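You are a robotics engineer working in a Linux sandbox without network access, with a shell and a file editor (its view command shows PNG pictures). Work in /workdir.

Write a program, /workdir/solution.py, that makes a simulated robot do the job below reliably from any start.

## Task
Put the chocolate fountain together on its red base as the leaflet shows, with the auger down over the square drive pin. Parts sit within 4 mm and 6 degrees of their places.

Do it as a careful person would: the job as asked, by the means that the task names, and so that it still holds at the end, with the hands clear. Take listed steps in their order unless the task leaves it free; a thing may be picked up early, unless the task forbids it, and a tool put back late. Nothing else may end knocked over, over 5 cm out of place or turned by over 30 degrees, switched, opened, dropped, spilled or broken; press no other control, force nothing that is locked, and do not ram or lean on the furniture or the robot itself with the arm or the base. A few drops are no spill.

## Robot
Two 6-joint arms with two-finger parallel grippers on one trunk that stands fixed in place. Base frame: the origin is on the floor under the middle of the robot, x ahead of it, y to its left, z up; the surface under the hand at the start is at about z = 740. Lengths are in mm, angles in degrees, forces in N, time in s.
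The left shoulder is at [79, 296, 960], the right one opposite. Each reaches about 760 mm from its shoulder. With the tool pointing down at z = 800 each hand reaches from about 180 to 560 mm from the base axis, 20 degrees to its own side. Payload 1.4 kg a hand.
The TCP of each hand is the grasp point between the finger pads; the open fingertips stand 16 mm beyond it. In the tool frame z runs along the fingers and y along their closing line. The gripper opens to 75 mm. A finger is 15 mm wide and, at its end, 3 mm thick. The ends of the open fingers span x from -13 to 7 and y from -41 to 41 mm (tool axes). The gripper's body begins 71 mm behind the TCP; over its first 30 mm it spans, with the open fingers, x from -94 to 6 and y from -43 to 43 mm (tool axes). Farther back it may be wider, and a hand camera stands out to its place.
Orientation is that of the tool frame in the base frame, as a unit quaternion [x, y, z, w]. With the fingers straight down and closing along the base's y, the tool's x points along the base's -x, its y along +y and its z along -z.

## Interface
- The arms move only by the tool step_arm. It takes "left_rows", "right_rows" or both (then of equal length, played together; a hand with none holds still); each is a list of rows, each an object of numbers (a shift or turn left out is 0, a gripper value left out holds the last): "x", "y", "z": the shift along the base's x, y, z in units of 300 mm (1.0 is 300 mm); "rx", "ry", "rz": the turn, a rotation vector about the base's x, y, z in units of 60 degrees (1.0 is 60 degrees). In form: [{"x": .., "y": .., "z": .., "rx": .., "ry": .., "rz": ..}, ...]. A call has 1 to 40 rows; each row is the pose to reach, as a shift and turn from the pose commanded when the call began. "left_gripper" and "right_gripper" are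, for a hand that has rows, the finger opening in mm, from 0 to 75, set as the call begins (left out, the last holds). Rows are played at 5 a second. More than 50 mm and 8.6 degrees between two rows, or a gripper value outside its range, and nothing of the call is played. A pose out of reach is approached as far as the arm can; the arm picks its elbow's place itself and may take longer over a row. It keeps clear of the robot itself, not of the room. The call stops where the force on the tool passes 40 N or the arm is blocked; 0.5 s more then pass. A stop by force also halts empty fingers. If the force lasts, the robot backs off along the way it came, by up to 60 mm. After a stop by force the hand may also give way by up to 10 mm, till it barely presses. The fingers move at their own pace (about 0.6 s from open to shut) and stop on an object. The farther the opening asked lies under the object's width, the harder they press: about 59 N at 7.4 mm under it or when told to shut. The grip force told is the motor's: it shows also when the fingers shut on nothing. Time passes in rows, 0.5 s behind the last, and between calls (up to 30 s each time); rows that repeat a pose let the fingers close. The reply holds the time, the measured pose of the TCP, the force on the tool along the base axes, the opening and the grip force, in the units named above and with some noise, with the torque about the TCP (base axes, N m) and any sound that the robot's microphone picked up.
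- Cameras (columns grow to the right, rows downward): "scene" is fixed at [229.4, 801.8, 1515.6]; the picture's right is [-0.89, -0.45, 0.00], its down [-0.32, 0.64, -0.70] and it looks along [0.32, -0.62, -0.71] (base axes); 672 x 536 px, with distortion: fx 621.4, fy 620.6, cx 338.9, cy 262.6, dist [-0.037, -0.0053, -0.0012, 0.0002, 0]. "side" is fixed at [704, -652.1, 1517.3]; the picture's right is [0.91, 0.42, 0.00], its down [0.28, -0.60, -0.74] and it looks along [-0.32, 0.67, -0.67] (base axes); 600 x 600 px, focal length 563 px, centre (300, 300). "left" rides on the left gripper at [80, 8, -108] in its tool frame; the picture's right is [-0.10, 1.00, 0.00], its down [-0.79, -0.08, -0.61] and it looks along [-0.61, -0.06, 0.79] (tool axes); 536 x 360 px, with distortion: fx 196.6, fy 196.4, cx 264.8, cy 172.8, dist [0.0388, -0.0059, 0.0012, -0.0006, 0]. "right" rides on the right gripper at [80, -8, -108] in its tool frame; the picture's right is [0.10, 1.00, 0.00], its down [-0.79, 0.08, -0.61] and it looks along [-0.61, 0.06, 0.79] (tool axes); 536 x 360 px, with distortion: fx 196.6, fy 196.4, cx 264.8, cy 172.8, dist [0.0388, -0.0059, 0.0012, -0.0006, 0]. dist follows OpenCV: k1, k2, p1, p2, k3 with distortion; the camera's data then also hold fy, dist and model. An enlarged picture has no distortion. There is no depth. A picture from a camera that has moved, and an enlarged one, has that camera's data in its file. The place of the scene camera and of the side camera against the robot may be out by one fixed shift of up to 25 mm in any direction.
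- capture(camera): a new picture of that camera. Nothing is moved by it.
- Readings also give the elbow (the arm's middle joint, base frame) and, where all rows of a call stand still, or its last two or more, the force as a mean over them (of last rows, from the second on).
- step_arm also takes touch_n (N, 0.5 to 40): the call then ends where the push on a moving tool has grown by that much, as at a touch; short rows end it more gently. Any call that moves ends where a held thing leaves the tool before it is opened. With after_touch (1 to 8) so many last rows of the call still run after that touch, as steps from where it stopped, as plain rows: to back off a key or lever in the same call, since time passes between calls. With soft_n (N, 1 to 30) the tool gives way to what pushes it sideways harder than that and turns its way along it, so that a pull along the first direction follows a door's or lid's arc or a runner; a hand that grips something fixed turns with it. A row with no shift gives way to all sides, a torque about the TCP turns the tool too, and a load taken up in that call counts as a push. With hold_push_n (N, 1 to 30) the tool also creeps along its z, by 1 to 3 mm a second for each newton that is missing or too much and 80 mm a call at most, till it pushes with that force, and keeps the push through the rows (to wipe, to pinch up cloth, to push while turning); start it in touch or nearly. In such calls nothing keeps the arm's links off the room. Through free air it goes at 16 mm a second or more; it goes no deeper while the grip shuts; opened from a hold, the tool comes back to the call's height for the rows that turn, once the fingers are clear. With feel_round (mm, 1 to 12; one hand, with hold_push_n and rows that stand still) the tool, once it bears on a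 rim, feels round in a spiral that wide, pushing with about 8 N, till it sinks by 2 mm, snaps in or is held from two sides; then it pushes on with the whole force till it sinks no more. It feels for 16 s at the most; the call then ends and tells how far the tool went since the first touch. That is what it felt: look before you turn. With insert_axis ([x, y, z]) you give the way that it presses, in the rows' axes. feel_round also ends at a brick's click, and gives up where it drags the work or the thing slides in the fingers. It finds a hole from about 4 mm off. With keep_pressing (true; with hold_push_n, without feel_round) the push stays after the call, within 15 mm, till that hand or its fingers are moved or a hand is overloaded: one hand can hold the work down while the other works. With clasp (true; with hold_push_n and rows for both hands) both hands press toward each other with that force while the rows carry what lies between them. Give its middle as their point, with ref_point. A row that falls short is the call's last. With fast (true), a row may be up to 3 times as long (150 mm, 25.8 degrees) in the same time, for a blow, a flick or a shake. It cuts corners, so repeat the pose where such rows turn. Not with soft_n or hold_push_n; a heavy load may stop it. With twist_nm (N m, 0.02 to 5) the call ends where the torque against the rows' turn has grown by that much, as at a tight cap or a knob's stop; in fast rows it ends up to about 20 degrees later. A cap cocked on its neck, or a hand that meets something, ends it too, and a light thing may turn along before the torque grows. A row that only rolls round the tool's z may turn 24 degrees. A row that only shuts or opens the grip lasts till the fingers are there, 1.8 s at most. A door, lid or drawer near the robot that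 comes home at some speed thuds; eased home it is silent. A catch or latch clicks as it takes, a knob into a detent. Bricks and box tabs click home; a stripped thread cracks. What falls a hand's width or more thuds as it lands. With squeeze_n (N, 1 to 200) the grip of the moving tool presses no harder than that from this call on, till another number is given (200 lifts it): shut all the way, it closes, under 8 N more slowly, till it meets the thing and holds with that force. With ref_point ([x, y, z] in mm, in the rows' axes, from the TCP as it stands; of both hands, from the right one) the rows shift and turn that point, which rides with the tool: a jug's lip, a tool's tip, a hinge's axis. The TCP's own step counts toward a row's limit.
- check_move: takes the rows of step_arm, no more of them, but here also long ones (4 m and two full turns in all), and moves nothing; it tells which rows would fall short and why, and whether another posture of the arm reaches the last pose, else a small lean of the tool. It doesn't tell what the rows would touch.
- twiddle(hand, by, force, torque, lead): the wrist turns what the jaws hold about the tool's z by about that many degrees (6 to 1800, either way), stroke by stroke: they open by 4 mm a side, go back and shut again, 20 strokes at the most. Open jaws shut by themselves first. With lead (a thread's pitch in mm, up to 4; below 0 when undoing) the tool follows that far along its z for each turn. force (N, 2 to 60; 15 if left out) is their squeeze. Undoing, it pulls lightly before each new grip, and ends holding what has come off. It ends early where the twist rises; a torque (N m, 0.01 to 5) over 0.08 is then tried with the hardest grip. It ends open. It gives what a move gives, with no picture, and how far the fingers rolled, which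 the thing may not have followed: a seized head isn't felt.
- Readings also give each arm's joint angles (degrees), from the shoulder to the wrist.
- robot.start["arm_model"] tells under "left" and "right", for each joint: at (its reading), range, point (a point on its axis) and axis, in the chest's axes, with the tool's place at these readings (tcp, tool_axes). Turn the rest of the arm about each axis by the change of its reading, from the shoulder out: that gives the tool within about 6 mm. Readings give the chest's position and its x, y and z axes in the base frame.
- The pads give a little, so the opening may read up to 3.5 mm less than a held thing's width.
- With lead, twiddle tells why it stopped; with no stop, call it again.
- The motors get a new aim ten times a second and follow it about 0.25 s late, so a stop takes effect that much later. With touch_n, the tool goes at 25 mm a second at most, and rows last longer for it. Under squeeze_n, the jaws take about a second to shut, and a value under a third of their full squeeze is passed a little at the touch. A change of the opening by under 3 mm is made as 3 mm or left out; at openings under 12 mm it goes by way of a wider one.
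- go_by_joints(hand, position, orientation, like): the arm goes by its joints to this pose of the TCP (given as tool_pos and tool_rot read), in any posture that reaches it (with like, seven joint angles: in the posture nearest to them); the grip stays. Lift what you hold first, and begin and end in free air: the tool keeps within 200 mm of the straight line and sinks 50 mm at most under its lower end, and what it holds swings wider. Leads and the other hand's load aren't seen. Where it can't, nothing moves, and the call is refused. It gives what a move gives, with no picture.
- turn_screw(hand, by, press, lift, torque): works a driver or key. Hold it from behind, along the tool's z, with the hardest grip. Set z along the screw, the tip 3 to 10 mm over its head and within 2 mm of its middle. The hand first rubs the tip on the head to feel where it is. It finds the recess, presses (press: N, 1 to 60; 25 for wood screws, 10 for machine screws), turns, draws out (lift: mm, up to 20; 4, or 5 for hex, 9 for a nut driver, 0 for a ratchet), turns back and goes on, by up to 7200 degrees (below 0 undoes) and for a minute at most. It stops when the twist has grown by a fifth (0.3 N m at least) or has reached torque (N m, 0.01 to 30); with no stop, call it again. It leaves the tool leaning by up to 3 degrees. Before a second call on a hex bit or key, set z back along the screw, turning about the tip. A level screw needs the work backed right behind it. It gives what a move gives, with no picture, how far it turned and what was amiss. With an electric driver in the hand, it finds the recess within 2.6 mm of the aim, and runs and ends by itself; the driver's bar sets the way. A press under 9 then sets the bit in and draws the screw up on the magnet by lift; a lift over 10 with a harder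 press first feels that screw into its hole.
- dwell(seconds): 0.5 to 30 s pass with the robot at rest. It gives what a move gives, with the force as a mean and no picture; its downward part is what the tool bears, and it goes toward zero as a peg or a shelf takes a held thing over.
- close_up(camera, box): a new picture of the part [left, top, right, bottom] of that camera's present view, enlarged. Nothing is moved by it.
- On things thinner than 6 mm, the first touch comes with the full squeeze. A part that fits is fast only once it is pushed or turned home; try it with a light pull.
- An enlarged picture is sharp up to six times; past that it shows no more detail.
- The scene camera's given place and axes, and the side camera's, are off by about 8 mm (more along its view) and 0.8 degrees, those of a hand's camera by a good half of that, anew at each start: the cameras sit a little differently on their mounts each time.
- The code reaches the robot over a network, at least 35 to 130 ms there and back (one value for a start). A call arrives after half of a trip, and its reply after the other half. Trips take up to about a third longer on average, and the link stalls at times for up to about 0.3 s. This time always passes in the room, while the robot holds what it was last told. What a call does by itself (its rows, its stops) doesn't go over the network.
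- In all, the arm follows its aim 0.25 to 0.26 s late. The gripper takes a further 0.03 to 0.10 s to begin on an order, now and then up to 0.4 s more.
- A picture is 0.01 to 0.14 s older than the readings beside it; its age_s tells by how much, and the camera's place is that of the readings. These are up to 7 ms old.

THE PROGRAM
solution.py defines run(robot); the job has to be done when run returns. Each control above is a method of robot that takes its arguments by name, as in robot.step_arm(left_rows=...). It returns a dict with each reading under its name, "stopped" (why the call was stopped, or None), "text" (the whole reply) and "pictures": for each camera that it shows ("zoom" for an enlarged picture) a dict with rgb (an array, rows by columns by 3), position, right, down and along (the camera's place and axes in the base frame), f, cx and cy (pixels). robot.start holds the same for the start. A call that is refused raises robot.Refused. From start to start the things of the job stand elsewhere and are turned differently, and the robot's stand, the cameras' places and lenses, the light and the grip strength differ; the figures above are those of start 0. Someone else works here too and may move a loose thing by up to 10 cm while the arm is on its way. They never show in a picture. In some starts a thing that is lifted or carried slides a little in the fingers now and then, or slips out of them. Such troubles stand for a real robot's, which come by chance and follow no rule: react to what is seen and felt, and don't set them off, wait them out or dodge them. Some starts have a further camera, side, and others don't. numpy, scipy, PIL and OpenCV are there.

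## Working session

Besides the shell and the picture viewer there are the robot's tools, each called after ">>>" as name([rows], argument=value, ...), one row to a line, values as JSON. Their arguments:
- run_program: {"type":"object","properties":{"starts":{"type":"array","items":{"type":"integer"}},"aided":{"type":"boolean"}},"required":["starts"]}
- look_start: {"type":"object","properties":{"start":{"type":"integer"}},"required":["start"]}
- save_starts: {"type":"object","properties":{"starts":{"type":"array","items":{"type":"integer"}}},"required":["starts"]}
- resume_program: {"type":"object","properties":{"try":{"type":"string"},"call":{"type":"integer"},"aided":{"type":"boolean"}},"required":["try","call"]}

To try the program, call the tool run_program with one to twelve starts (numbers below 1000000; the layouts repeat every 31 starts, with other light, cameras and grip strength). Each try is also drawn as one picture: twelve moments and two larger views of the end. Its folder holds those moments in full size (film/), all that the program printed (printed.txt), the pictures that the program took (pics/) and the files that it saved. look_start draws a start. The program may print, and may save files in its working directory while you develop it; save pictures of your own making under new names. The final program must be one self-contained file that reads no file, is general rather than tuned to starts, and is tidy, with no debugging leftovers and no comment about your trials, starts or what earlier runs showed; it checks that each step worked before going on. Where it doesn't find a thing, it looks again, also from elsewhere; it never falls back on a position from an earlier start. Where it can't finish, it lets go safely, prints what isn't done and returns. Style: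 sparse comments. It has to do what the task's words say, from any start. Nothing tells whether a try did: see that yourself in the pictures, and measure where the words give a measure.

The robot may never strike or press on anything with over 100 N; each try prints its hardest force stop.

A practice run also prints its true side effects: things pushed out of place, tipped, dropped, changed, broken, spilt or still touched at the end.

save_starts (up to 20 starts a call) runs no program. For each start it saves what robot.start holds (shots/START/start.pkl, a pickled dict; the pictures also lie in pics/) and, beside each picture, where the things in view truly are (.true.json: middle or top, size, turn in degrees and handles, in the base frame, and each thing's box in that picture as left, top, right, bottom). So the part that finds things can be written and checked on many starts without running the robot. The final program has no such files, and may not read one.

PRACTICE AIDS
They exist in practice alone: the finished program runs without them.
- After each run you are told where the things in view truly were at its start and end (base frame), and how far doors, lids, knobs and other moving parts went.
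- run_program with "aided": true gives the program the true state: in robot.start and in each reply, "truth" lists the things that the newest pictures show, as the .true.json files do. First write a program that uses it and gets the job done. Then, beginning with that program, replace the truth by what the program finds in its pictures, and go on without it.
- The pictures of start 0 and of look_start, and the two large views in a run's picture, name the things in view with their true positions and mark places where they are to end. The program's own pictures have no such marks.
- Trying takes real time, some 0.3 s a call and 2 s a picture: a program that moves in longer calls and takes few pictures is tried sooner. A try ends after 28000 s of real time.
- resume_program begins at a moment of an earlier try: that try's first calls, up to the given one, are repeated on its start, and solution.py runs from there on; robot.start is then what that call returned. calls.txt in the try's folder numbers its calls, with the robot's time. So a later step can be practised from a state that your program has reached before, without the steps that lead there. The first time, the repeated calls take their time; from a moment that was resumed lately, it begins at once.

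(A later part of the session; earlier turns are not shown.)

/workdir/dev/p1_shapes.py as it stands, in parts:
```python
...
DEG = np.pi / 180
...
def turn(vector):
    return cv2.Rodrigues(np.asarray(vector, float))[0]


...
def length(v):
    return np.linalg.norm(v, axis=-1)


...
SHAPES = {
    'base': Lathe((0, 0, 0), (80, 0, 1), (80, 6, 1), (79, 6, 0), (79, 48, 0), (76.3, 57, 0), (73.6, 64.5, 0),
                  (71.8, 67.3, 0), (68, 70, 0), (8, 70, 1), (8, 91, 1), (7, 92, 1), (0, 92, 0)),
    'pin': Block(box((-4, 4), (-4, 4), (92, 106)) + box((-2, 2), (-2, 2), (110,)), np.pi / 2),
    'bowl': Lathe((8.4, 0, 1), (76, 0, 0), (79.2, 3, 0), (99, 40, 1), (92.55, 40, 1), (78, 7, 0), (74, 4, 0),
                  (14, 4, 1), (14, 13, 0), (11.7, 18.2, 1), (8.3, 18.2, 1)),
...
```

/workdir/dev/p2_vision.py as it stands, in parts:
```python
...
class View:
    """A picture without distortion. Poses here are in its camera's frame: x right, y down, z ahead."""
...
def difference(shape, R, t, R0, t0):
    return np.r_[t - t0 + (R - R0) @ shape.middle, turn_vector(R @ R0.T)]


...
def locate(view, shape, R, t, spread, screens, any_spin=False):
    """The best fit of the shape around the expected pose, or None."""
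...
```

```bash
cd /workdir/dev; cat > t_err.py <<'E'
exec(open('p1_shapes.py').read()); exec(open('p2_vision.py').read())
import pickle,json,glob,time,sys
NAMES={'fountain base':'base','fountain bowl':'bowl','long tower tube':'long tube','short tower tube':'short tube','large fountain tier':'large tier','small fountain tier':'small tier','fountain crown':'crown'}
run=sys.argv[1]; L=pickle.load(open(f'../runs/{run}/log.pkl','rb')); T={}
for l in L:
    for t in l['truth']:
        if t['name'] in NAMES: T[NAMES[t['name']]]=np.array(t['centre'][:2]+[740.])
E=np.zeros(6); out=[]
for k,l in enumerate(L):
    v=View(l['pic']); r=l['read']; Rt=Rotation.from_quat(r['left_tool_rot']).as_matrix(); pt=np.array(r['left_tool_pos'])
    S=np.diag(([8**2]*3+[(4*DEG)**2]*3) if k==0 else ([5**2]*3+[(1.5*DEG)**2]*3)); used=[]
    def cam(E): Q=Rt@turn(E[3:])@Rt.T; return Q@v.R,pt+Rt@E[:3]+Q@(v.p-pt)
    for n in sorted(T,key=lambda n:length(T[n]-pt)/SHAPES[n].size**.7)[:5]:
        sh=SHAPES[n]
        def pose(E): Rc,pc=cam(E); return Rc.T,Rc.T@(T[n]-pc)
        R,t=pose(E); J=np.array([difference(sh,*pose(E+1e-5*e),R,t)/1e-5 for e in np.eye(6)]).T
        f=locate(v,sh,R,t,J@S@J.T+np.diag([.5]*3+[1e-5]*3),[])
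        if f is None or f.support<.22 or f.count<40: continue
        F=np.diag([.4**2]*3+[(.2*DEG)**2]*3); H=f.information; A=np.linalg.inv(np.eye(6)+H@F); Hm=A@H; E0=E.copy()
        for it in range(3):
            R,t=pose(E); d=difference(sh,f.R,f.t,R,t); g=A@(f.pull+H@d)+Hm@J@(E-E0)
            E=E0+np.linalg.solve(np.linalg.inv(S)+J.T@Hm@J,J.T@g)
        S=np.linalg.inv(np.linalg.inv(S)+J.T@Hm@J); used.append(f'{n[:2]}{f.support*100:.0f}')
    out.append((E.copy(),S,Rt,pt,r['left_joint angles']))
    print(l['name'].ljust(14),'tool',E[:3].round(1),(E[3:]/DEG).round(1),'base',(Rt@E[:3]).round(1),'q',np.delete(np.round(r['left_joint angles']).astype(int),2),*used[:3])
pickle.dump(out,open(f'err_{run}.pkl','wb'))
E
ls ../runs; time python3 t_err.py 005_start0
```

```text
003_start0
004_start0
005_start0
005_start12
1060_45_0_30   tool [1.7 3.7 6.3] [-1.3  3.   6.6] base [ 4.   2.9 -5.7] q [14 -1 96 40 90  0] la62 sh67 lo61
1020_45_0_30   tool [ 2.1 -0.6  8.2] [-2.   3.   6.5] base [ 4.  -1.6 -7.4] q [ 14  -2 106  31  90   0] ba94 la63 sh68
980_45_0_30    tool [ 2.2 -0.8  7.9] [-2.1  2.9  6.5] base [ 3.7 -1.8 -7.1] q [ 14  -2 115  22  90   0] ba87 la76 sh68
940_45_0_30    tool [ 2.1 -0.8  8.1] [-2.1  3.   6.5] base [ 3.9 -1.8 -7.2] q [ 14   1 122  13  90   0] ba88 la80 sh59
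900_45_0_30    tool [ 1.8 -1.4  8.3] [-2.1  3.   6.5] base [ 4.1 -2.5 -7.1] q [ 14   4 128   3  90   0] ba86 la82 sh47
880_45_0_30    tool [ 1.7 -1.8  8.8] [-2.1  3.   6.6] base [ 4.4 -2.9 -7.5] q [ 14   7 130  -2  90   0] ba81 la85 sh45
900_45_0_30    tool [ 1.9 -1.7  8.5] [-2.1  3.1  6.6] base [ 4.  -2.8 -7.4] q [ 14   4 128   2  90   0] ba83 la85 sh46
940_45_0_30    tool [ 2.3 -0.2  8.2] [-2.1  3.   6.5] base [ 3.9 -1.2 -7.5] q [ 14   1 122  12  90   0] ba84 la78 sh54
980_45_0_30    tool [ 2.  -0.4  8. ] [-2.1  3.1  6.5] base [ 3.9 -1.4 -7.1] q [ 14  -1 115  22  90   0] ba88 la77 sh67
920_15_0_30    tool [-1.1 -0.4  4.1] [-2.3  2.9  6.7] base [ 1.9 -0.9 -3.7] q [14 25 87 53 90  0] ba79 bo85 la70
920_25_0_30    tool [-0.2 -0.3  5.5] [-2.3  2.9  6.6] base [ 2.3 -0.9 -4.9] q [ 14  17 100  39  90   0] ba79 bo86 la78
920_35_0_30    tool [ 0.3 -1.4  7.1] [-2.2  3.1  6.7] base [ 3.3 -2.3 -6. ] q [ 14   9 113  23  90   0] ba84 la81 sh60
920_45_0_30    tool [ 2.1 -1.2  8.4] [-2.1  3.1  6.5] base [ 4.  -2.3 -7.5] q [ 14   3 125   8  90   0] ba87 la82 sh52
920_55_0_30    tool [ 3.7 -1.2  9.8] [-2.   3.   6.4] base [ 5.4 -2.6 -8.7] q [ 14  -1 136  -9  90   0] ba81 la83 sh43
920_65_0_30    tool [ 5.1 -0.5 10.9] [-2.   3.1  6.3] base [ 7.4 -2.3 -9.3] q [ 14  -2 146 -28  90   0] ba82 la80 sh35
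920_55_0_30    tool [ 3.5 -1.3  9.6] [-2.   3.   6.4] base [ 5.4 -2.7 -8.4] q [ 14  -2 136 -10  90   0] ba84 la83 sh44
920_35_0_30    tool [ 0.4 -1.4  6.8] [-2.2  3.1  6.7] base [ 3.1 -2.2 -5.8] q [ 14   8 114  23  90   0] ba84 la80 sh57
920_40_-40_30  tool [ 0.2 -1.8  9.7] [-0.1  3.9  5.4] base [ 2.1 -6.  -7.5] q [  6  11 111  29  62 -40] ba89 la81 sh72
920_40_-20_30  tool [ 1.2 -0.6  9. ] [-1.4  3.8  5.8] base [ 3.7 -3.3 -7.7] q [ 10   7 117  19  74 -19] ba84 la85 sh64
920_40_0_30    tool [ 0.9 -0.1  7.6] [-2.2  3.1  6.5] base [ 4.  -1.2 -6.4] q [ 14   5 120  15  90   0] ba85 la80 sh52
920_40_20_30   tool [0.4 1.  5.8] [-2.8  2.   7.1] base [ 3.3  1.4 -4.7] q [ 18   6 118  18 105  19] ba79 bo76 la81
920_40_40_30   tool [-1.5  2.2  4.4] [-2.8  0.7  7.7] base [ 2.7  3.7 -2.4] q [ 22  11 111  28 118  40] ba79 bo59 sh57
920_40_20_30   tool [ 1.1 -0.6  5.6] [-2.7  2.   7.3] base [ 2.7 -0.3 -5. ] q [ 18   7 117  19 105  19] ba83 bo74 la86
920_40_0_30    tool [ 1.  -1.6  7.6] [-2.1  3.1  6.7] base [ 3.6 -2.6 -6.5] q [ 14   6 119  15  90   0] ba86 la77 sh54
920_40_-20_30  tool [ 0.7 -2.2  9.2] [-1.2  3.7  6. ] base [ 3.3 -4.8 -7.5] q [ 10   7 117  18  75 -19] ba85 la85 sh71
920_35_0_120   tool [1.8 2.7 6.1] [-2.   2.8  6.6] base [ 2.6  2.1 -6.1] q [ 14 -11 132  23  89  -1] ba76 bo68 la75
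920_35_0_80    tool [1.  1.6 6.3] [-2.1  2.9  6.5] base [ 3.1  0.9 -5.7] q [ 14  -2 125  22  90   0] ba77 bo85 la83
920_35_0_40    tool [0.6 0.1 6.7] [-2.2  3.   6.5] base [ 3.2 -0.7 -5.8] q [ 14   6 116  22  90   0] ba80 bo86 la79
920_35_0_0     tool [ 0.5 -0.6  7.1] [-2.2  3.   6.5] base [ 3.4 -1.6 -6.1] q [ 14  14 106  24  90   0] ba86 la79 sh63
920_35_0_40    tool [ 1.  -0.1  6.8] [-2.2  3.   6.5] base [ 3.  -0.9 -6.2] q [ 14   7 115  23  90   0] ba81 bo85 la76
920_35_0_80    tool [1.2 1.3 6.6] [-2.1  2.9  6.5] base [ 3.   0.5 -6.1] q [ 14  -2 124  23  90   0] ba77 bo79 la84
920_30_0_50    tool [ 0.6 -1.4  6.3] [-1.9  2.9  6.7] base [ 2.5 -1.6 -5.7] q [  5   6 115  29  90   0] ba76 bo75 la76
920_30_0_50    tool [ 1.3 -2.   7.8] [-1.5  2.9  6.7] base [ 2.9 -1.7 -7.3] q [ -5   6 115  29  90   0] bo82 ba75 la76
920_30_0_50    tool [ 2.  -3.9  8.5] [-1.2  2.9  6.7] base [ 3.4 -3.2 -8.4] q [-14   8 112  30  90   0] bo84 ba71 lo63
920_30_0_50    tool [ 3.7 -7.5  9.6] [-1.4  2.9  6.6] base [  4.3  -6.4 -10.1] q [-22  13 106  31  90   0] bo80 ba73 lo69
920_30_0_50    tool [ 1.  -1.   7.8] [-1.6  2.9  6.6] base [ 3.1 -0.7 -7.3] q [ -5   6 114  30  90   0] bo80 ba78 lo28
880_30_0_20    tool [ 3.9 -8.3  8.8] [-1.5  2.9  6.6] base [ 4.  -7.3 -9.6] q [-22  22 104  25  90   0] bo82 ba55 lo74
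840_30_0_20    tool [ 3.2 -8.7  8.2] [-1.6  3.   6.5] base [ 4.5 -7.5 -8.7] q [-22  25 109  16  90   0] bo76 lo74 sh67
820_30_0_20    tool [ 2.9 -9.4  7.9] [-1.6  3.1  6.6] base [ 4.9 -8.1 -8.3] q [-22  28 110  12  90   0] bo78 lo72 sh69
820_15_0_20    tool [ 1.6 -9.9  7.1] [-1.8  3.   6.8] base [ 4.  -9.1 -7.3] q [-22  38  90  37  90   0] bo71 ba51 lo59
820_40_0_20    tool [ 4.3 -8.3  8.6] [-1.7  3.1  6.3] base [ 5.1 -6.9 -9.4] q [-22  24 122  -6  90   0] bo79 lo62 sh69
920_30_0_20    tool [ 4.3 -6.8  9.3] [-1.4  3.   6.4] base [  3.3  -5.9 -10.2] q [-22  19  99  32  90   0] bo78 ba52 lo62
940_30_0_50    tool [0.2 0.4 5.5] [-2.2  3.   6.5] base [ 2.6 -0.2 -4.9] q [ 14   7 109  34  90   0] ba80 bo85 la74
940_30_0_30    tool [1.7 1.3 7.8] [-2.8  2.8  6.7] base [ 2.8 -0.4 -7.6] q [37 37 66 46 90  0] la67 sm66 sh62
860_30_0_30    tool [1.  1.1 7.7] [-2.6  3.   6.9] base [ 3.1 -0.9 -7.1] q [37 40 80 30 90  0] la68 sm80 sh60
820_30_0_30    tool [1.  1.6 7.9] [-2.7  3.1  6.8] base [ 3.5 -0.6 -7.3] q [37 43 84 23 90  0] la70 sm84
820_45_0_30    tool [2.9 1.7 9.5] [-2.5  3.5  6.6] base [ 4.6 -1.4 -8.8] q [ 37  36 105  -5  90   0] la80 sm77
940_45_0_30    tool [3.2 1.2 8.8] [-2.6  3.3  6.7] base [ 3.8 -1.3 -8.5] q [37 25 93 18 90  0] la74 sm72
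real	0m8.467s
user	0m8.594s
sys	0m0.125s
```

```bash
cd /workdir; ls; ls dev; cat dev/p1_shapes.py
```

```text
dev
lay.py
pics
runs
shots
solution.py
start0
v
core0.py
e1.py
e2.py
err_005_start0.pkl
m1.py
m2.py
m3.py
m4.py
m4b.py
m5.py
mont.py
p1_shapes.py
p2_vision.py
poses0.pkl
prof0.py
t_err.py
t_scan.py
x_base.py
"""Builds the chocolate fountain in the leaflet's order.

Outlines of the known parts are fitted to the cameras' pictures. One Kalman filter joins the fits: it holds the
places of the parts and the errors of the arms and cameras. Lengths are in mm, angles in radians.
"""
import itertools

import cv2
import numpy as np
from scipy.spatial import ConvexHull, cKDTree
from scipy.spatial.transform import Rotation

DEG = np.pi / 180
UP = np.array([0.0, 0.0, 1.0])
TABLE_Z = 740.0


def turn(vector):
    return cv2.Rodrigues(np.asarray(vector, float))[0]


def turn_vector(R):
    return Rotation.from_matrix(R).as_rotvec()


def length(v):
    return np.linalg.norm(v, axis=-1)


def unit(v):
    return v / np.maximum(length(v), 1e-12)[..., None]


def skew(v):
    return np.array([[0, -v[2], v[1]], [v[2], 0, -v[0]], [-v[1], v[0], 0]])


def wrap(angle, period=2 * np.pi):
    return (angle + period / 2) % period - period / 2


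def righting(axis, goal=UP):
    """The least turn that takes axis to goal, as a rotation vector."""
    normal = np.cross(axis, goal)
    return unit(normal) * np.arctan2(length(normal), axis @ goal)


# ---------------------------------------------------------------- shapes

class Lathe:
    """A solid of revolution, from its section (radius, height, is a crease), counter-clockwise."""
    period = 0.0

    def __init__(self, *section):
        section = np.array(section, float)
        self.line, self.crease = section[:, :2], section[:, 2] > 0
        self.run = np.roll(self.line, -1, 0) - self.line
        self.normal = unit(self.run[:, ::-1] * [1, -1])
        self.radius, self.height = self.line.max(0)
        self.middle = UP * self.height / 2
        self.size = np.hypot(self.radius, self.height / 2)

    def candidates(self, eye, step):
        away, bearing = max(np.hypot(*eye[:2]), 1e-6), np.arctan2(eye[1], eye[0])
        found = []
        for i, (r, z) in enumerate(self.line):
            if r > 0:
                count = max(8, int(2 * np.pi * r / step))
                a = (np.arange(count) + 0.5) * 2 * np.pi / count
                pair = self.normal[[i, i - 1]]
                if not self.crease[i]:
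                    facing = pair[:, :1] * (away * np.cos(a) - r) + pair[:, 1:] * (eye[2] - z)
                    a = a[facing[0] * facing[1] < 0]
                c, s, n = np.cos(a + bearing), np.sin(a + bearing), unit(pair.sum(0))
                found.append(np.array([r * c, r * s, z + 0 * c, -s, c, 0 * c, n[0] * c, n[0] * s, n[1] + 0 * c]).T)
            nr, nz = self.normal[i]
            graze = (r - nz * (eye[2] - z) / nr) / away if nr > 0.05 else 1
            if abs(graze) < 1:
                count = max(1, int(length(self.run[i]) / step))
                rz = self.line[i] + (np.arange(count)[:, None] + 0.5) / count * self.run[i]
                for a in bearing + np.arccos(graze) * np.array([1, -1]):
                    spoke = np.array([[np.cos(a), np.sin(a), 0], UP])
                    rest = np.r_[unit(self.run[i]) @ spoke, self.normal[i] @ spoke]
                    found.append(np.hstack([rz @ spoke, np.tile(rest, (count, 1))]))
        return np.vstack(found)

    def edges(self, eye, step):
        """Points and tangents of the creases and outlines that are seen from eye."""
        found = self.candidates(eye, step)
        found = found[~self.hides(found[:, :3] + 0.25 * found[:, 6:], eye)]
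        return found[:, :3], found[:, 3:6]

    def hides(self, points, eye):
        ray, far = unit(eye - points), length(eye - points)[:, None]
        rise = np.where(np.abs(self.run[:, 1]) < 0.01, 0.01, self.run[:, 1])
        slope = self.run[:, 0] / rise
        r0, r1 = self.line[:, 0] + slope * (points[:, 2:] - self.line[:, 1]), slope * ray[:, 2:]
        a = (ray[:, :2] ** 2).sum(1, keepdims=True) - r1 ** 2
        b = (points[:, :2] * ray[:, :2]).sum(1, keepdims=True) - r0 * r1
        square = b * b - a * ((points[:, :2] ** 2).sum(1, keepdims=True) - r0 ** 2)
        root, a = np.sqrt(np.maximum(square, 0)), np.where(np.abs(a) < 1e-12, 1e-12, a)
        hit = np.zeros(len(points), bool)
        for t in ((-b - root) / a, (-b + root) / a):
            along = (points[:, 2:] + t * ray[:, 2:] - self.line[:, 1]) / rise
            hit |= ((square > 0) & (t > 0.05) & (t < far) & (along >= 0) & (along <= 1)).any(1)
        return hit


class Auger(Lathe):
    """A shaft with a right-handed flight that starts on the x axis, square to the socket."""
    period = 2 * np.pi
    PITCH, FIRST, LAST = 28.0, 26.0, 138.0

    def __init__(self):
        super().__init__((0, 0, 0), (8.5, 0, 1), (8.5, 21, 1), (5, 24, 0), (5, 142, 0), (3, 146, 1), (0, 146, 0))
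        self.radius = 13.2

    def flight(self, z):
        return np.interp(z, [124, self.LAST], [self.radius, 6.5])

    def candidates(self, eye, step):
        z = np.arange(self.FIRST, self.LAST, step * self.PITCH / 88)
        a = 2 * np.pi * (z - self.FIRST) / self.PITCH
        spoke = np.c_[np.cos(a), np.sin(a), 0 * a]
        rim = spoke * self.flight(z)[:, None] + z[:, None] * UP
        tangent = unit(np.gradient(rim, axis=0))
        flights = [np.hstack([rim + side * UP, tangent, spoke + side * UP]) for side in (1, -1)]
        return np.vstack([super().candidates(eye, step)] + flights)

    def hides(self, points, eye):
        ray = unit(eye - points)
        near = np.maximum(-(points[:, :2] * ray[:, :2]).sum(1) / np.maximum(1 - ray[:, 2] ** 2, 1e-3) - 22, 0)
        path = points[:, None] + ray[:, None] * (near[:, None] + np.arange(0.4, 44, 0.8))[..., None]
        x, y, z = np.moveaxis(path, -1, 0)
        over = wrap(z - self.FIRST - np.arctan2(y, x) * self.PITCH / (2 * np.pi), self.PITCH)
        inside = (np.abs(over) < 1) & (np.hypot(x, y) < self.flight(z - over)) & (z > self.FIRST) & (z < self.LAST)
        return super().hides(points, eye) | inside.any(1)


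class Block:
    """A convex solid, from its corners."""

    def __init__(self, corners, period=2 * np.pi):
        self.corners, self.period = np.array(corners, float), period
        hull = ConvexHull(self.corners)
        self.planes = hull.equations
        self.middle = self.corners.mean(0)
        self.size = length(self.corners - self.middle).max()
        self.creases = [(np.delete(face, k), [i, j]) for i, face in enumerate(hull.simplices)
                        for k, j in enumerate(hull.neighbors[i])
                        if i < j and self.planes[i, :3] @ self.planes[j, :3] < 0.99]

    def edges(self, eye, step):
        facing = self.planes @ np.r_[eye, 1] > 0
        return strokes([self.corners[ends] for ends, faces in self.creases if facing[faces].any()], step)

    def hides(self, points, eye):
        start, end = points @ self.planes[:, :3].T + self.planes[:, 3], self.planes @ np.r_[eye, 1]
        cross = start / np.where(np.abs(start - end) < 1e-9, 1e-9, start - end)
        enter, leave = np.where(start > end, cross, 0).max(1), np.where(start <= end, cross, 1).min(1)
        return np.maximum(enter, 0) < np.minimum(leave, 1)


class Wire:
    """Bare line segments."""
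    period = 2 * np.pi

    def __init__(self, segments):
        self.segments = np.array(segments, float)
        self.middle = self.segments.mean((0, 1))
        self.size = length(self.segments - self.middle).max()

    def edges(self, eye, step):
        return strokes(self.segments, step)


def strokes(segments, step):
    points, tangents = [np.zeros((0, 3))], [np.zeros((0, 3))]
    for a, b in segments:
        count = max(1, int(length(b - a) / step))
        points.append(a + (np.arange(count)[:, None] + 0.5) / count * (b - a))
        tangents.append(np.tile(unit(b - a), (count, 1)))
    return np.vstack(points), np.vstack(tangents)


def box(xs, ys, zs):
    return list(itertools.product(xs, ys, zs))


SHAPES = {
    'base': Lathe((0, 0, 0), (80, 0, 1), (80, 6, 1), (79, 6, 0), (79, 48, 0), (76.3, 57, 0), (73.6, 64.5, 0),
                  (71.8, 67.3, 0), (68, 70, 0), (8, 70, 1), (8, 91, 1), (7, 92, 1), (0, 92, 0)),
    'pin': Block(box((-4, 4), (-4, 4), (92, 106)) + box((-2, 2), (-2, 2), (110,)), np.pi / 2),
    'bowl': Lathe((8.4, 0, 1), (76, 0, 0), (79.2, 3, 0), (99, 40, 1), (92.55, 40, 1), (78, 7, 0), (74, 4, 0),
                  (14, 4, 1), (14, 13, 0), (11.7, 18.2, 1), (8.3, 18.2, 1)),
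    'auger': Auger(),
    'long tube': Lathe((14.7, 0, 1), (18, 0, 1), (18, 56, 1), (22, 60, 1), (22, 62, 1), (18, 62, 1), (18, 103, 1),
                       (16.5, 105, 1), (14.7, 105, 1)),
    'large tier': Lathe((67, 0, 0), (70, 0, 1), (65.2, 7.1, 0), (57.6, 14.9, 0), (48.3, 20.4, 0), (36, 24.3, 0),
                        (22, 26, 1), (22, 40, 1), (18.5, 40, 1), (18.5, 23.6, 1), (47, 18, 0)),
    'short tube': Lathe((18.5, 0, 1), (22, 0, 1), (22, 16, 1), (18, 18, 1), (18, 36, 1), (22, 40, 1), (22, 42, 1),
                        (18, 42, 1), (18, 74, 1), (16.5, 76, 1), (14.7, 76, 1), (14.7, 14, 1), (18.5, 14, 1)),
    'small tier': Lathe((47, 0, 0), (50, 0, 1), (47.1, 6.2, 0), (42.9, 11.9, 0), (37.9, 16.8, 0), (30, 20.5, 0),
                        (22, 22, 1), (22, 36, 1), (18.5, 36, 1), (18.5, 19.8, 1), (36, 15, 0)),
    'crown': Lathe((18.5, 0, 1), (22, 0, 1), (22, 14, 1), (28, 22, 1), (28, 31, 1), (24.9, 31, 1), (24.9, 24, 1),
                   (14.7, 16, 1), (14.7, 12, 1), (18.5, 12, 1)),
    'peg block': Block(box((-35, 35), (-35, 35), (0, 12)), np.pi / 2),
}
```

```bash
cd /workdir; cat dev/p2_vision.py
```

```text
# ---------------------------------------------------------------- pictures

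class View:
    """A picture without distortion. Poses here are in its camera's frame: x right, y down, z ahead."""

    def __init__(self, picture):
        rgb = np.ascontiguousarray(picture['rgb'])
        self.f, self.centre = picture['f'], np.array([picture['cx'], picture['cy']]) - 0.5
        self.size = np.array(rgb.shape[1::-1])
        if picture.get('dist') is not None:
            lens = np.array([[self.f, 0, self.centre[0]], [0, picture['fy'], self.centre[1]], [0, 0, 1]])
            plain = np.array([[self.f, 0, self.centre[0]], [0, self.f, self.centre[1]], [0, 0, 1]])
            maps = cv2.initUndistortRectifyMap(lens, np.array(picture['dist'], float), None, plain,
                                               rgb.shape[1::-1], cv2.CV_32FC1)
            rgb = cv2.remap(rgb, *maps, cv2.INTER_CUBIC, borderMode=cv2.BORDER_REPLICATE)
        self.rgb = rgb
        self.image = cv2.GaussianBlur(rgb.astype(np.float32), (0, 0), 0.7)
        self.grain = 1.5 * np.median(length(self.image[::3, 2::3][:, :-1] - self.image[::3, :-2:3][:, :-1])) / 3.5
        u, _, vt = np.linalg.svd(np.array([picture['right'], picture['down'], picture['along']]).T)
        self.R, self.p = u @ vt, np.array(picture['position'], float)
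        self.cache = {}

    def pixels(self, points):
        return points[..., :2] / np.maximum(points[..., 2:], 1.0) * self.f + self.centre

    def shows(self, points, border=3):
        uv = self.pixels(points)
        return (points[..., 2] > 15) & (uv > border).all(-1) & (uv < self.size - 1 - border).all(-1)

    def normals(self, points, tangents):
        return unit(self.pixels(points + 0.01 * tangents) - self.pixels(points))[..., ::-1] * [1, -1]

    def responses(self, shrink):
        """For eight directions, how much each pixel stands out as an edge across that direction."""
        if shrink not in self.cache:
            image = cv2.resize(self.image, None, fx=1 / shrink, fy=1 / shrink, interpolation=cv2.INTER_AREA)
            gx, gy = cv2.Sobel(image, -1, 1, 0) / 8, cv2.Sobel(image, -1, 0, 1) / 8
            xx, xy, yy = (gx * gx).mean(2), (gx * gy).mean(2), (gy * gy).mean(2)
            maps = []
            for a in np.arange(8) * np.pi / 8:
                c, s = float(np.cos(a)), float(np.sin(a))
                across = np.maximum(xx * c * c + 2 * xy * c * s + yy * s * s, 0)
                edge = np.maximum(np.sqrt(across) - 1.3 * np.sqrt(np.maximum(xx + yy - across, 0)), 0)
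                edge = edge / (edge + np.float32(2 + self.grain))
                maps.append(cv2.GaussianBlur(edge, (0, 0), 0.8) - cv2.GaussianBlur(edge, (0, 0), 6))
            self.cache[shrink] = np.array(maps)
        return self.cache[shrink]

    def crossings(self, uv, normals, reach):
        """Offsets and strengths of the edges met along each normal."""
        steps = np.arange(-reach - 1, reach + 1.01, 0.5)
        line = 0
        for side in (-1.5, 0, 1.5):
            at = (uv + side * normals[:, ::-1] * [1, -1])[:, None] + steps[:, None] * normals[:, None]
            line = line + cv2.remap(self.image, at.astype(np.float32), None, cv2.INTER_LINEAR,
                                    borderMode=cv2.BORDER_REPLICATE)
        slope = length(line[:, 2:] - line[:, :-2]) / (3 * np.sqrt(3))
        a, b, c = slope[:, :-2], slope[:, 1:-1], slope[:, 2:]
        peak = (b > a) & (b >= c)
        return steps[2:-2] + 0.25 * (a - c) / np.where(peak, a - 2 * b + c, -1), np.where(peak, b, 0)


def direction_bins(normals):
    return np.round(np.arctan2(normals[..., 1], normals[..., 0]) * 8 / np.pi).astype(int) % 8


def hidden(points, screens):
    """Which points (camera frame) lie behind one of the screens: (shape, R, t) or an array of balls."""
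    out, ray, far = np.zeros(len(points), bool), unit(points), length(points)
    for screen in screens:
        balls = screen if isinstance(screen, np.ndarray) else \
            np.r_[screen[1] @ screen[0].middle + screen[2], screen[0].size][None]
        along = np.clip(ray @ balls[:, :3].T, 0, far[:, None])
        near = (length(along[..., None] * ray[:, None] - balls[:, :3]) < balls[:, 3]).any(1) & ~out
        if near.any() and not isinstance(screen, np.ndarray):
            shape, R, t = screen
            near[near] = shape.hides((points[near] - t) @ R, -t @ R)
        out |= near
    return out


def outline(view, shape, R, t, screens, spacing):
    """The shape's visible edge points and tangents, in its own frame, about spacing pixels apart."""
    distance = max(length(R @ shape.middle + t), 60)
    points, tangents = shape.edges(-t @ R, spacing * distance / view.f)
    keep = view.shows(points @ R.T + t)
    keep[keep] = ~hidden(points[keep] @ R.T + t, screens)
    return points[keep], tangents[keep]


def shifted(shape, R, t, step):
    """The pose after a shift of the shape's middle and a turn about it."""
    turned = turn(step[3:]) @ R
    return turned, t + step[:3] + (R - turned) @ shape.middle


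def difference(shape, R, t, R0, t0):
    return np.r_[t - t0 + (R - R0) @ shape.middle, turn_vector(R @ R0.T)]


def edge_rates(view, points, normals, middle):
    """Pixels that each edge point moves along its normal, per shift and turn about the middle."""
    pull = np.c_[normals, -(normals * points[:, :2]).sum(1) / points[:, 2]] * view.f / points[:, 2:]
    return np.c_[pull, np.cross(points - middle, pull)]


def guesses(view, shape, R, t, spread, screens, count):
    """Searches the poses within the covariance spread. Gives the best few as (score, R, t)."""
    points, tangents = outline(view, shape, R, t, screens, 4)
    if len(points) < 12:
        return []
    middle, seen = R @ shape.middle + t, points @ R.T + t
    shrink = int(np.clip(np.ptp(view.pixels(seen), axis=0).max() / 130 + 0.5, 1, 3))
    pick = np.unique(np.linspace(0, len(points) - 1, 150).astype(int))
    points, tangents, seen = points[pick], tangents[pick], seen[pick]
    normals = view.normals(seen, tangents @ R.T)
    slide = np.array([edge_rates(view, seen, 0 * normals + axis, middle).mean(0) for axis in np.eye(2)]) / shrink
    warp = edge_rates(view, seen, normals, middle) / shrink - normals @ slide
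    values, vectors = np.linalg.eigh(spread)
    root = vectors * np.sqrt(np.maximum(values, 0))
    values, axes = np.linalg.eigh(root.T @ warp.T @ warp @ root / len(warp))
    sigmas, axes = np.sqrt(np.maximum(values, 1e-9)), root @ axes
    pitch = 1.0
    while np.prod(2 * (2.6 * sigmas / pitch).astype(int) + 1.0) > 500:
        pitch *= 1.15
    reach = (2.6 * sigmas / pitch).astype(int)
    grid = np.array(list(itertools.product(*[np.arange(-n, n + 1) * pitch / s for n, s in zip(reach, sigmas)])))
    rest = slide @ (axes * np.where(reach > 0, pitch / sigmas / 2, 1))
    play = rest @ rest.T + 2 * np.eye(2)
    wx, wy = np.minimum(3.2 * np.sqrt(np.diag(play)), 70).astype(int)
    offsets = np.stack(np.meshgrid(np.arange(-wx, wx + 1), np.arange(-wy, wy + 1)), -1)
    penalty = 0.004 * ((offsets @ np.linalg.inv(play)) * offsets).sum(-1)
    maps = np.pad(view.responses(shrink), ((0, 0), (2 * wy + 1,) * 2, (2 * wx + 1,) * 2))
    windows = np.lib.stride_tricks.sliding_window_view(maps, penalty.shape, (1, 2))
    found = []
    for u in grid[length(grid) < 3.2]:
        R1, t1 = shifted(shape, R, t, axes @ u)
        seen = points @ R1.T + t1
        x, y = np.round((view.pixels(seen) + 0.5) / shrink - 0.5).astype(int).T + [[wx + 1], [wy + 1]]
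        score = windows[direction_bins(view.normals(seen, tangents @ R1.T)), np.clip(y, 0, windows.shape[1] - 1),
                        np.clip(x, 0, windows.shape[2] - 1)].mean(0) - penalty
        best = np.unravel_index(score.argmax(), score.shape)
        t1 = t1 + np.r_[offsets[best] * shrink * seen[:, 2].mean() / view.f, 0]
        found.append((score[best] - 0.004 * u @ u, R1, t1, view.pixels(points @ R1.T + t1)))
    chosen = []
    for guess in sorted(found, key=lambda g: -g[0]):
        if all(length(guess[3] - other[3]).mean() > 2 * shrink for other in chosen):
            chosen.append(guess)
        if len(chosen) == count:
            break
    return [guess[:3] for guess in chosen]


class Fit:
    """A pose drawn onto the picture's edges, with its information and how much of the outline supports it."""

    def __init__(self, view, shape, R, t, prior, screens, widths=(3, 2.2, 1.6, 1.2, 1, 0.8, 0.8, 0.8)):
        self.R, self.t, self.support, self.count, self.merit, self.strain = R, t, 0.0, 0, -np.inf, 0.0
        R0, t0, spread = prior
        firmness = np.linalg.inv(spread + np.diag([0.3 ** 2] * 3 + [(0.15 * DEG) ** 2] * 3))
        faint = 1.2 + 1.5 * view.grain
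        for k, width in enumerate(widths):
            if k % 3 == 0:
                points, tangents = outline(view, shape, self.R, self.t, screens, 3.5)
                if len(points) < 12:
                    return
            seen = points @ self.R.T + self.t
            uv, normals = view.pixels(seen), view.normals(seen, tangents @ self.R.T)
            if k % 3 == 0:
                alone = self.apart(uv, normals)
            offsets, strengths = view.crossings(uv, normals, int(3 * width + 3))
            clear = strengths ** 2 / (strengths ** 2 + faint ** 2)
            best = np.arange(len(uv)), (clear * strengths ** 0.5 * np.exp(-0.5 * (offsets / width) ** 2)).argmax(1)
            miss = offsets[best]
            weight = 2 * alone * clear[best] / (1 + (miss / (0.8 * width)) ** 2) ** 2
            rates = edge_rates(view, seen, normals, self.R @ shape.middle + self.t)
            self.information, pull = rates.T @ (rates * weight[:, None]), rates.T @ (weight * miss)
            away = difference(shape, self.R, self.t, R0, t0)
            step = np.linalg.solve(self.information + firmness, pull - firmness @ away)
            self.R, self.t = shifted(shape, self.R, self.t, step)
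            self.pull = pull - self.information @ step
        near = [(clear * np.exp(-0.5 * ((offsets - d) / 0.7) ** 2)).max(1) for d in (0, -3.5, 3.5)]
        self.count = len(uv)
        self.support = np.average(near[0] - 0.5 * np.minimum(near[1], near[2]), weights=alone)
        self.strain = np.sqrt(away @ firmness @ away)
        self.merit = self.support * self.count / (self.count + 25) - 0.004 * self.strain ** 2

    @staticmethod
    def apart(uv, normals):
        """Low weights for edges so close together that the picture merges them."""
        pairs = cKDTree(uv).query_pairs(3.2, output_type='ndarray')
        i, j = pairs.T
        gap = np.abs(((uv[i] - uv[j]) * unit(normals[i] + normals[j] * np.sign(
            (normals[i] * normals[j]).sum(1, keepdims=True)))).sum(1))
        weight = np.ones(len(uv))
        weight[pairs[(gap > 0.5) & (gap < 2.6)].ravel()] = 0.25
        return weight


def locate(view, shape, R, t, spread, screens, any_spin=False):
    """The best fit of the shape around the expected pose, or None."""
    priors = [(R, t, spread)]
    if any_spin and shape.period:
        count = max(6, int(shape.period / (30 * DEG)))
        spin = np.r_[0, 0, 0, R[:, 2]] * shape.period / count / 2
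        priors = [(R @ turn(UP * shape.period * k / count), t, spread + np.outer(spin, spin)) for k in range(count)]
    starts = [(guess, prior) for prior in priors for guess in guesses(view, shape, *prior, screens, 4)]
    starts = sorted(starts, key=lambda s: -s[0][0])[:4 if len(priors) == 1 else 6]
    fits = [Fit(view, shape, *guess[1:], prior, screens) for guess, prior in starts
            if guess[0] > 0.6 * starts[0][0][0]]
    return max(fits, key=lambda fit: fit.merit, default=None)


def scan(view, camera, shape, xs, ys, z, screens, turns=(np.eye(3),)):
    """Edge scores of the shape standing at each (x, y): the best over the turns, which turn, and the share seen."""
    Rc, pc = camera
    score = np.zeros((len(xs), len(ys)), np.float32)
    which, share = np.zeros(score.shape, int), score.copy()
    feet = (np.stack(np.broadcast_arrays(xs[:, None], ys, z), -1) - pc) @ Rc
    middles = feet + (turns[0] @ shape.middle) @ Rc
    visible = view.shows(middles, 0)
    visible[visible] = ~hidden(middles[visible], screens)
    cell = max(8, int(0.13 * np.median(length(feet)) / (xs[1] - xs[0])))
    for i, j in itertools.product(range(0, len(xs), cell), range(0, len(ys), cell)):
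        part = np.s_[i:i + cell, j:j + cell]
        if not visible[part].any():
            continue
        foot = feet[part][visible[part]]
        t = foot.mean(0)
        scale = view.f / length(t)
        shrink = int(np.clip(scale * (xs[1] - xs[0]) / 2 + 0.5, 1, 4))
        maps, scores, shares = view.responses(shrink), [], []
        for R in turns:
            R = Rc.T @ R
            points, tangents = shape.edges(-t @ R, 2.5 * shrink / scale)
            pick = np.unique(np.linspace(0, len(points) - 1, 110).astype(int))
            points, tangents = points[pick] @ R.T, tangents[pick] @ R.T
            seen = (foot[:, None] + points).astype(np.float32)
            x, y = (((seen[..., k] / np.maximum(seen[..., 2], 1) * view.f + float(view.centre[k]) + 0.5)
                     / shrink).astype(int) for k in range(2))
            inside = (x >= 1) & (x < maps.shape[2] - 1) & (y >= 1) & (y < maps.shape[1] - 1)
            at = (direction_bins(view.normals(points + t, tangents)) * maps.shape[1] + y) * maps.shape[2] + x
            scores.append((maps.ravel()[at * inside] * inside).sum(1) / (len(points) + 10))
            shares.append(inside.mean(1))
        score[part][visible[part]], which[part][visible[part]] = np.max(scores, 0), np.argmax(scores, 0)
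        share[part][visible[part]] = shares[0]
    return score, which, share
```

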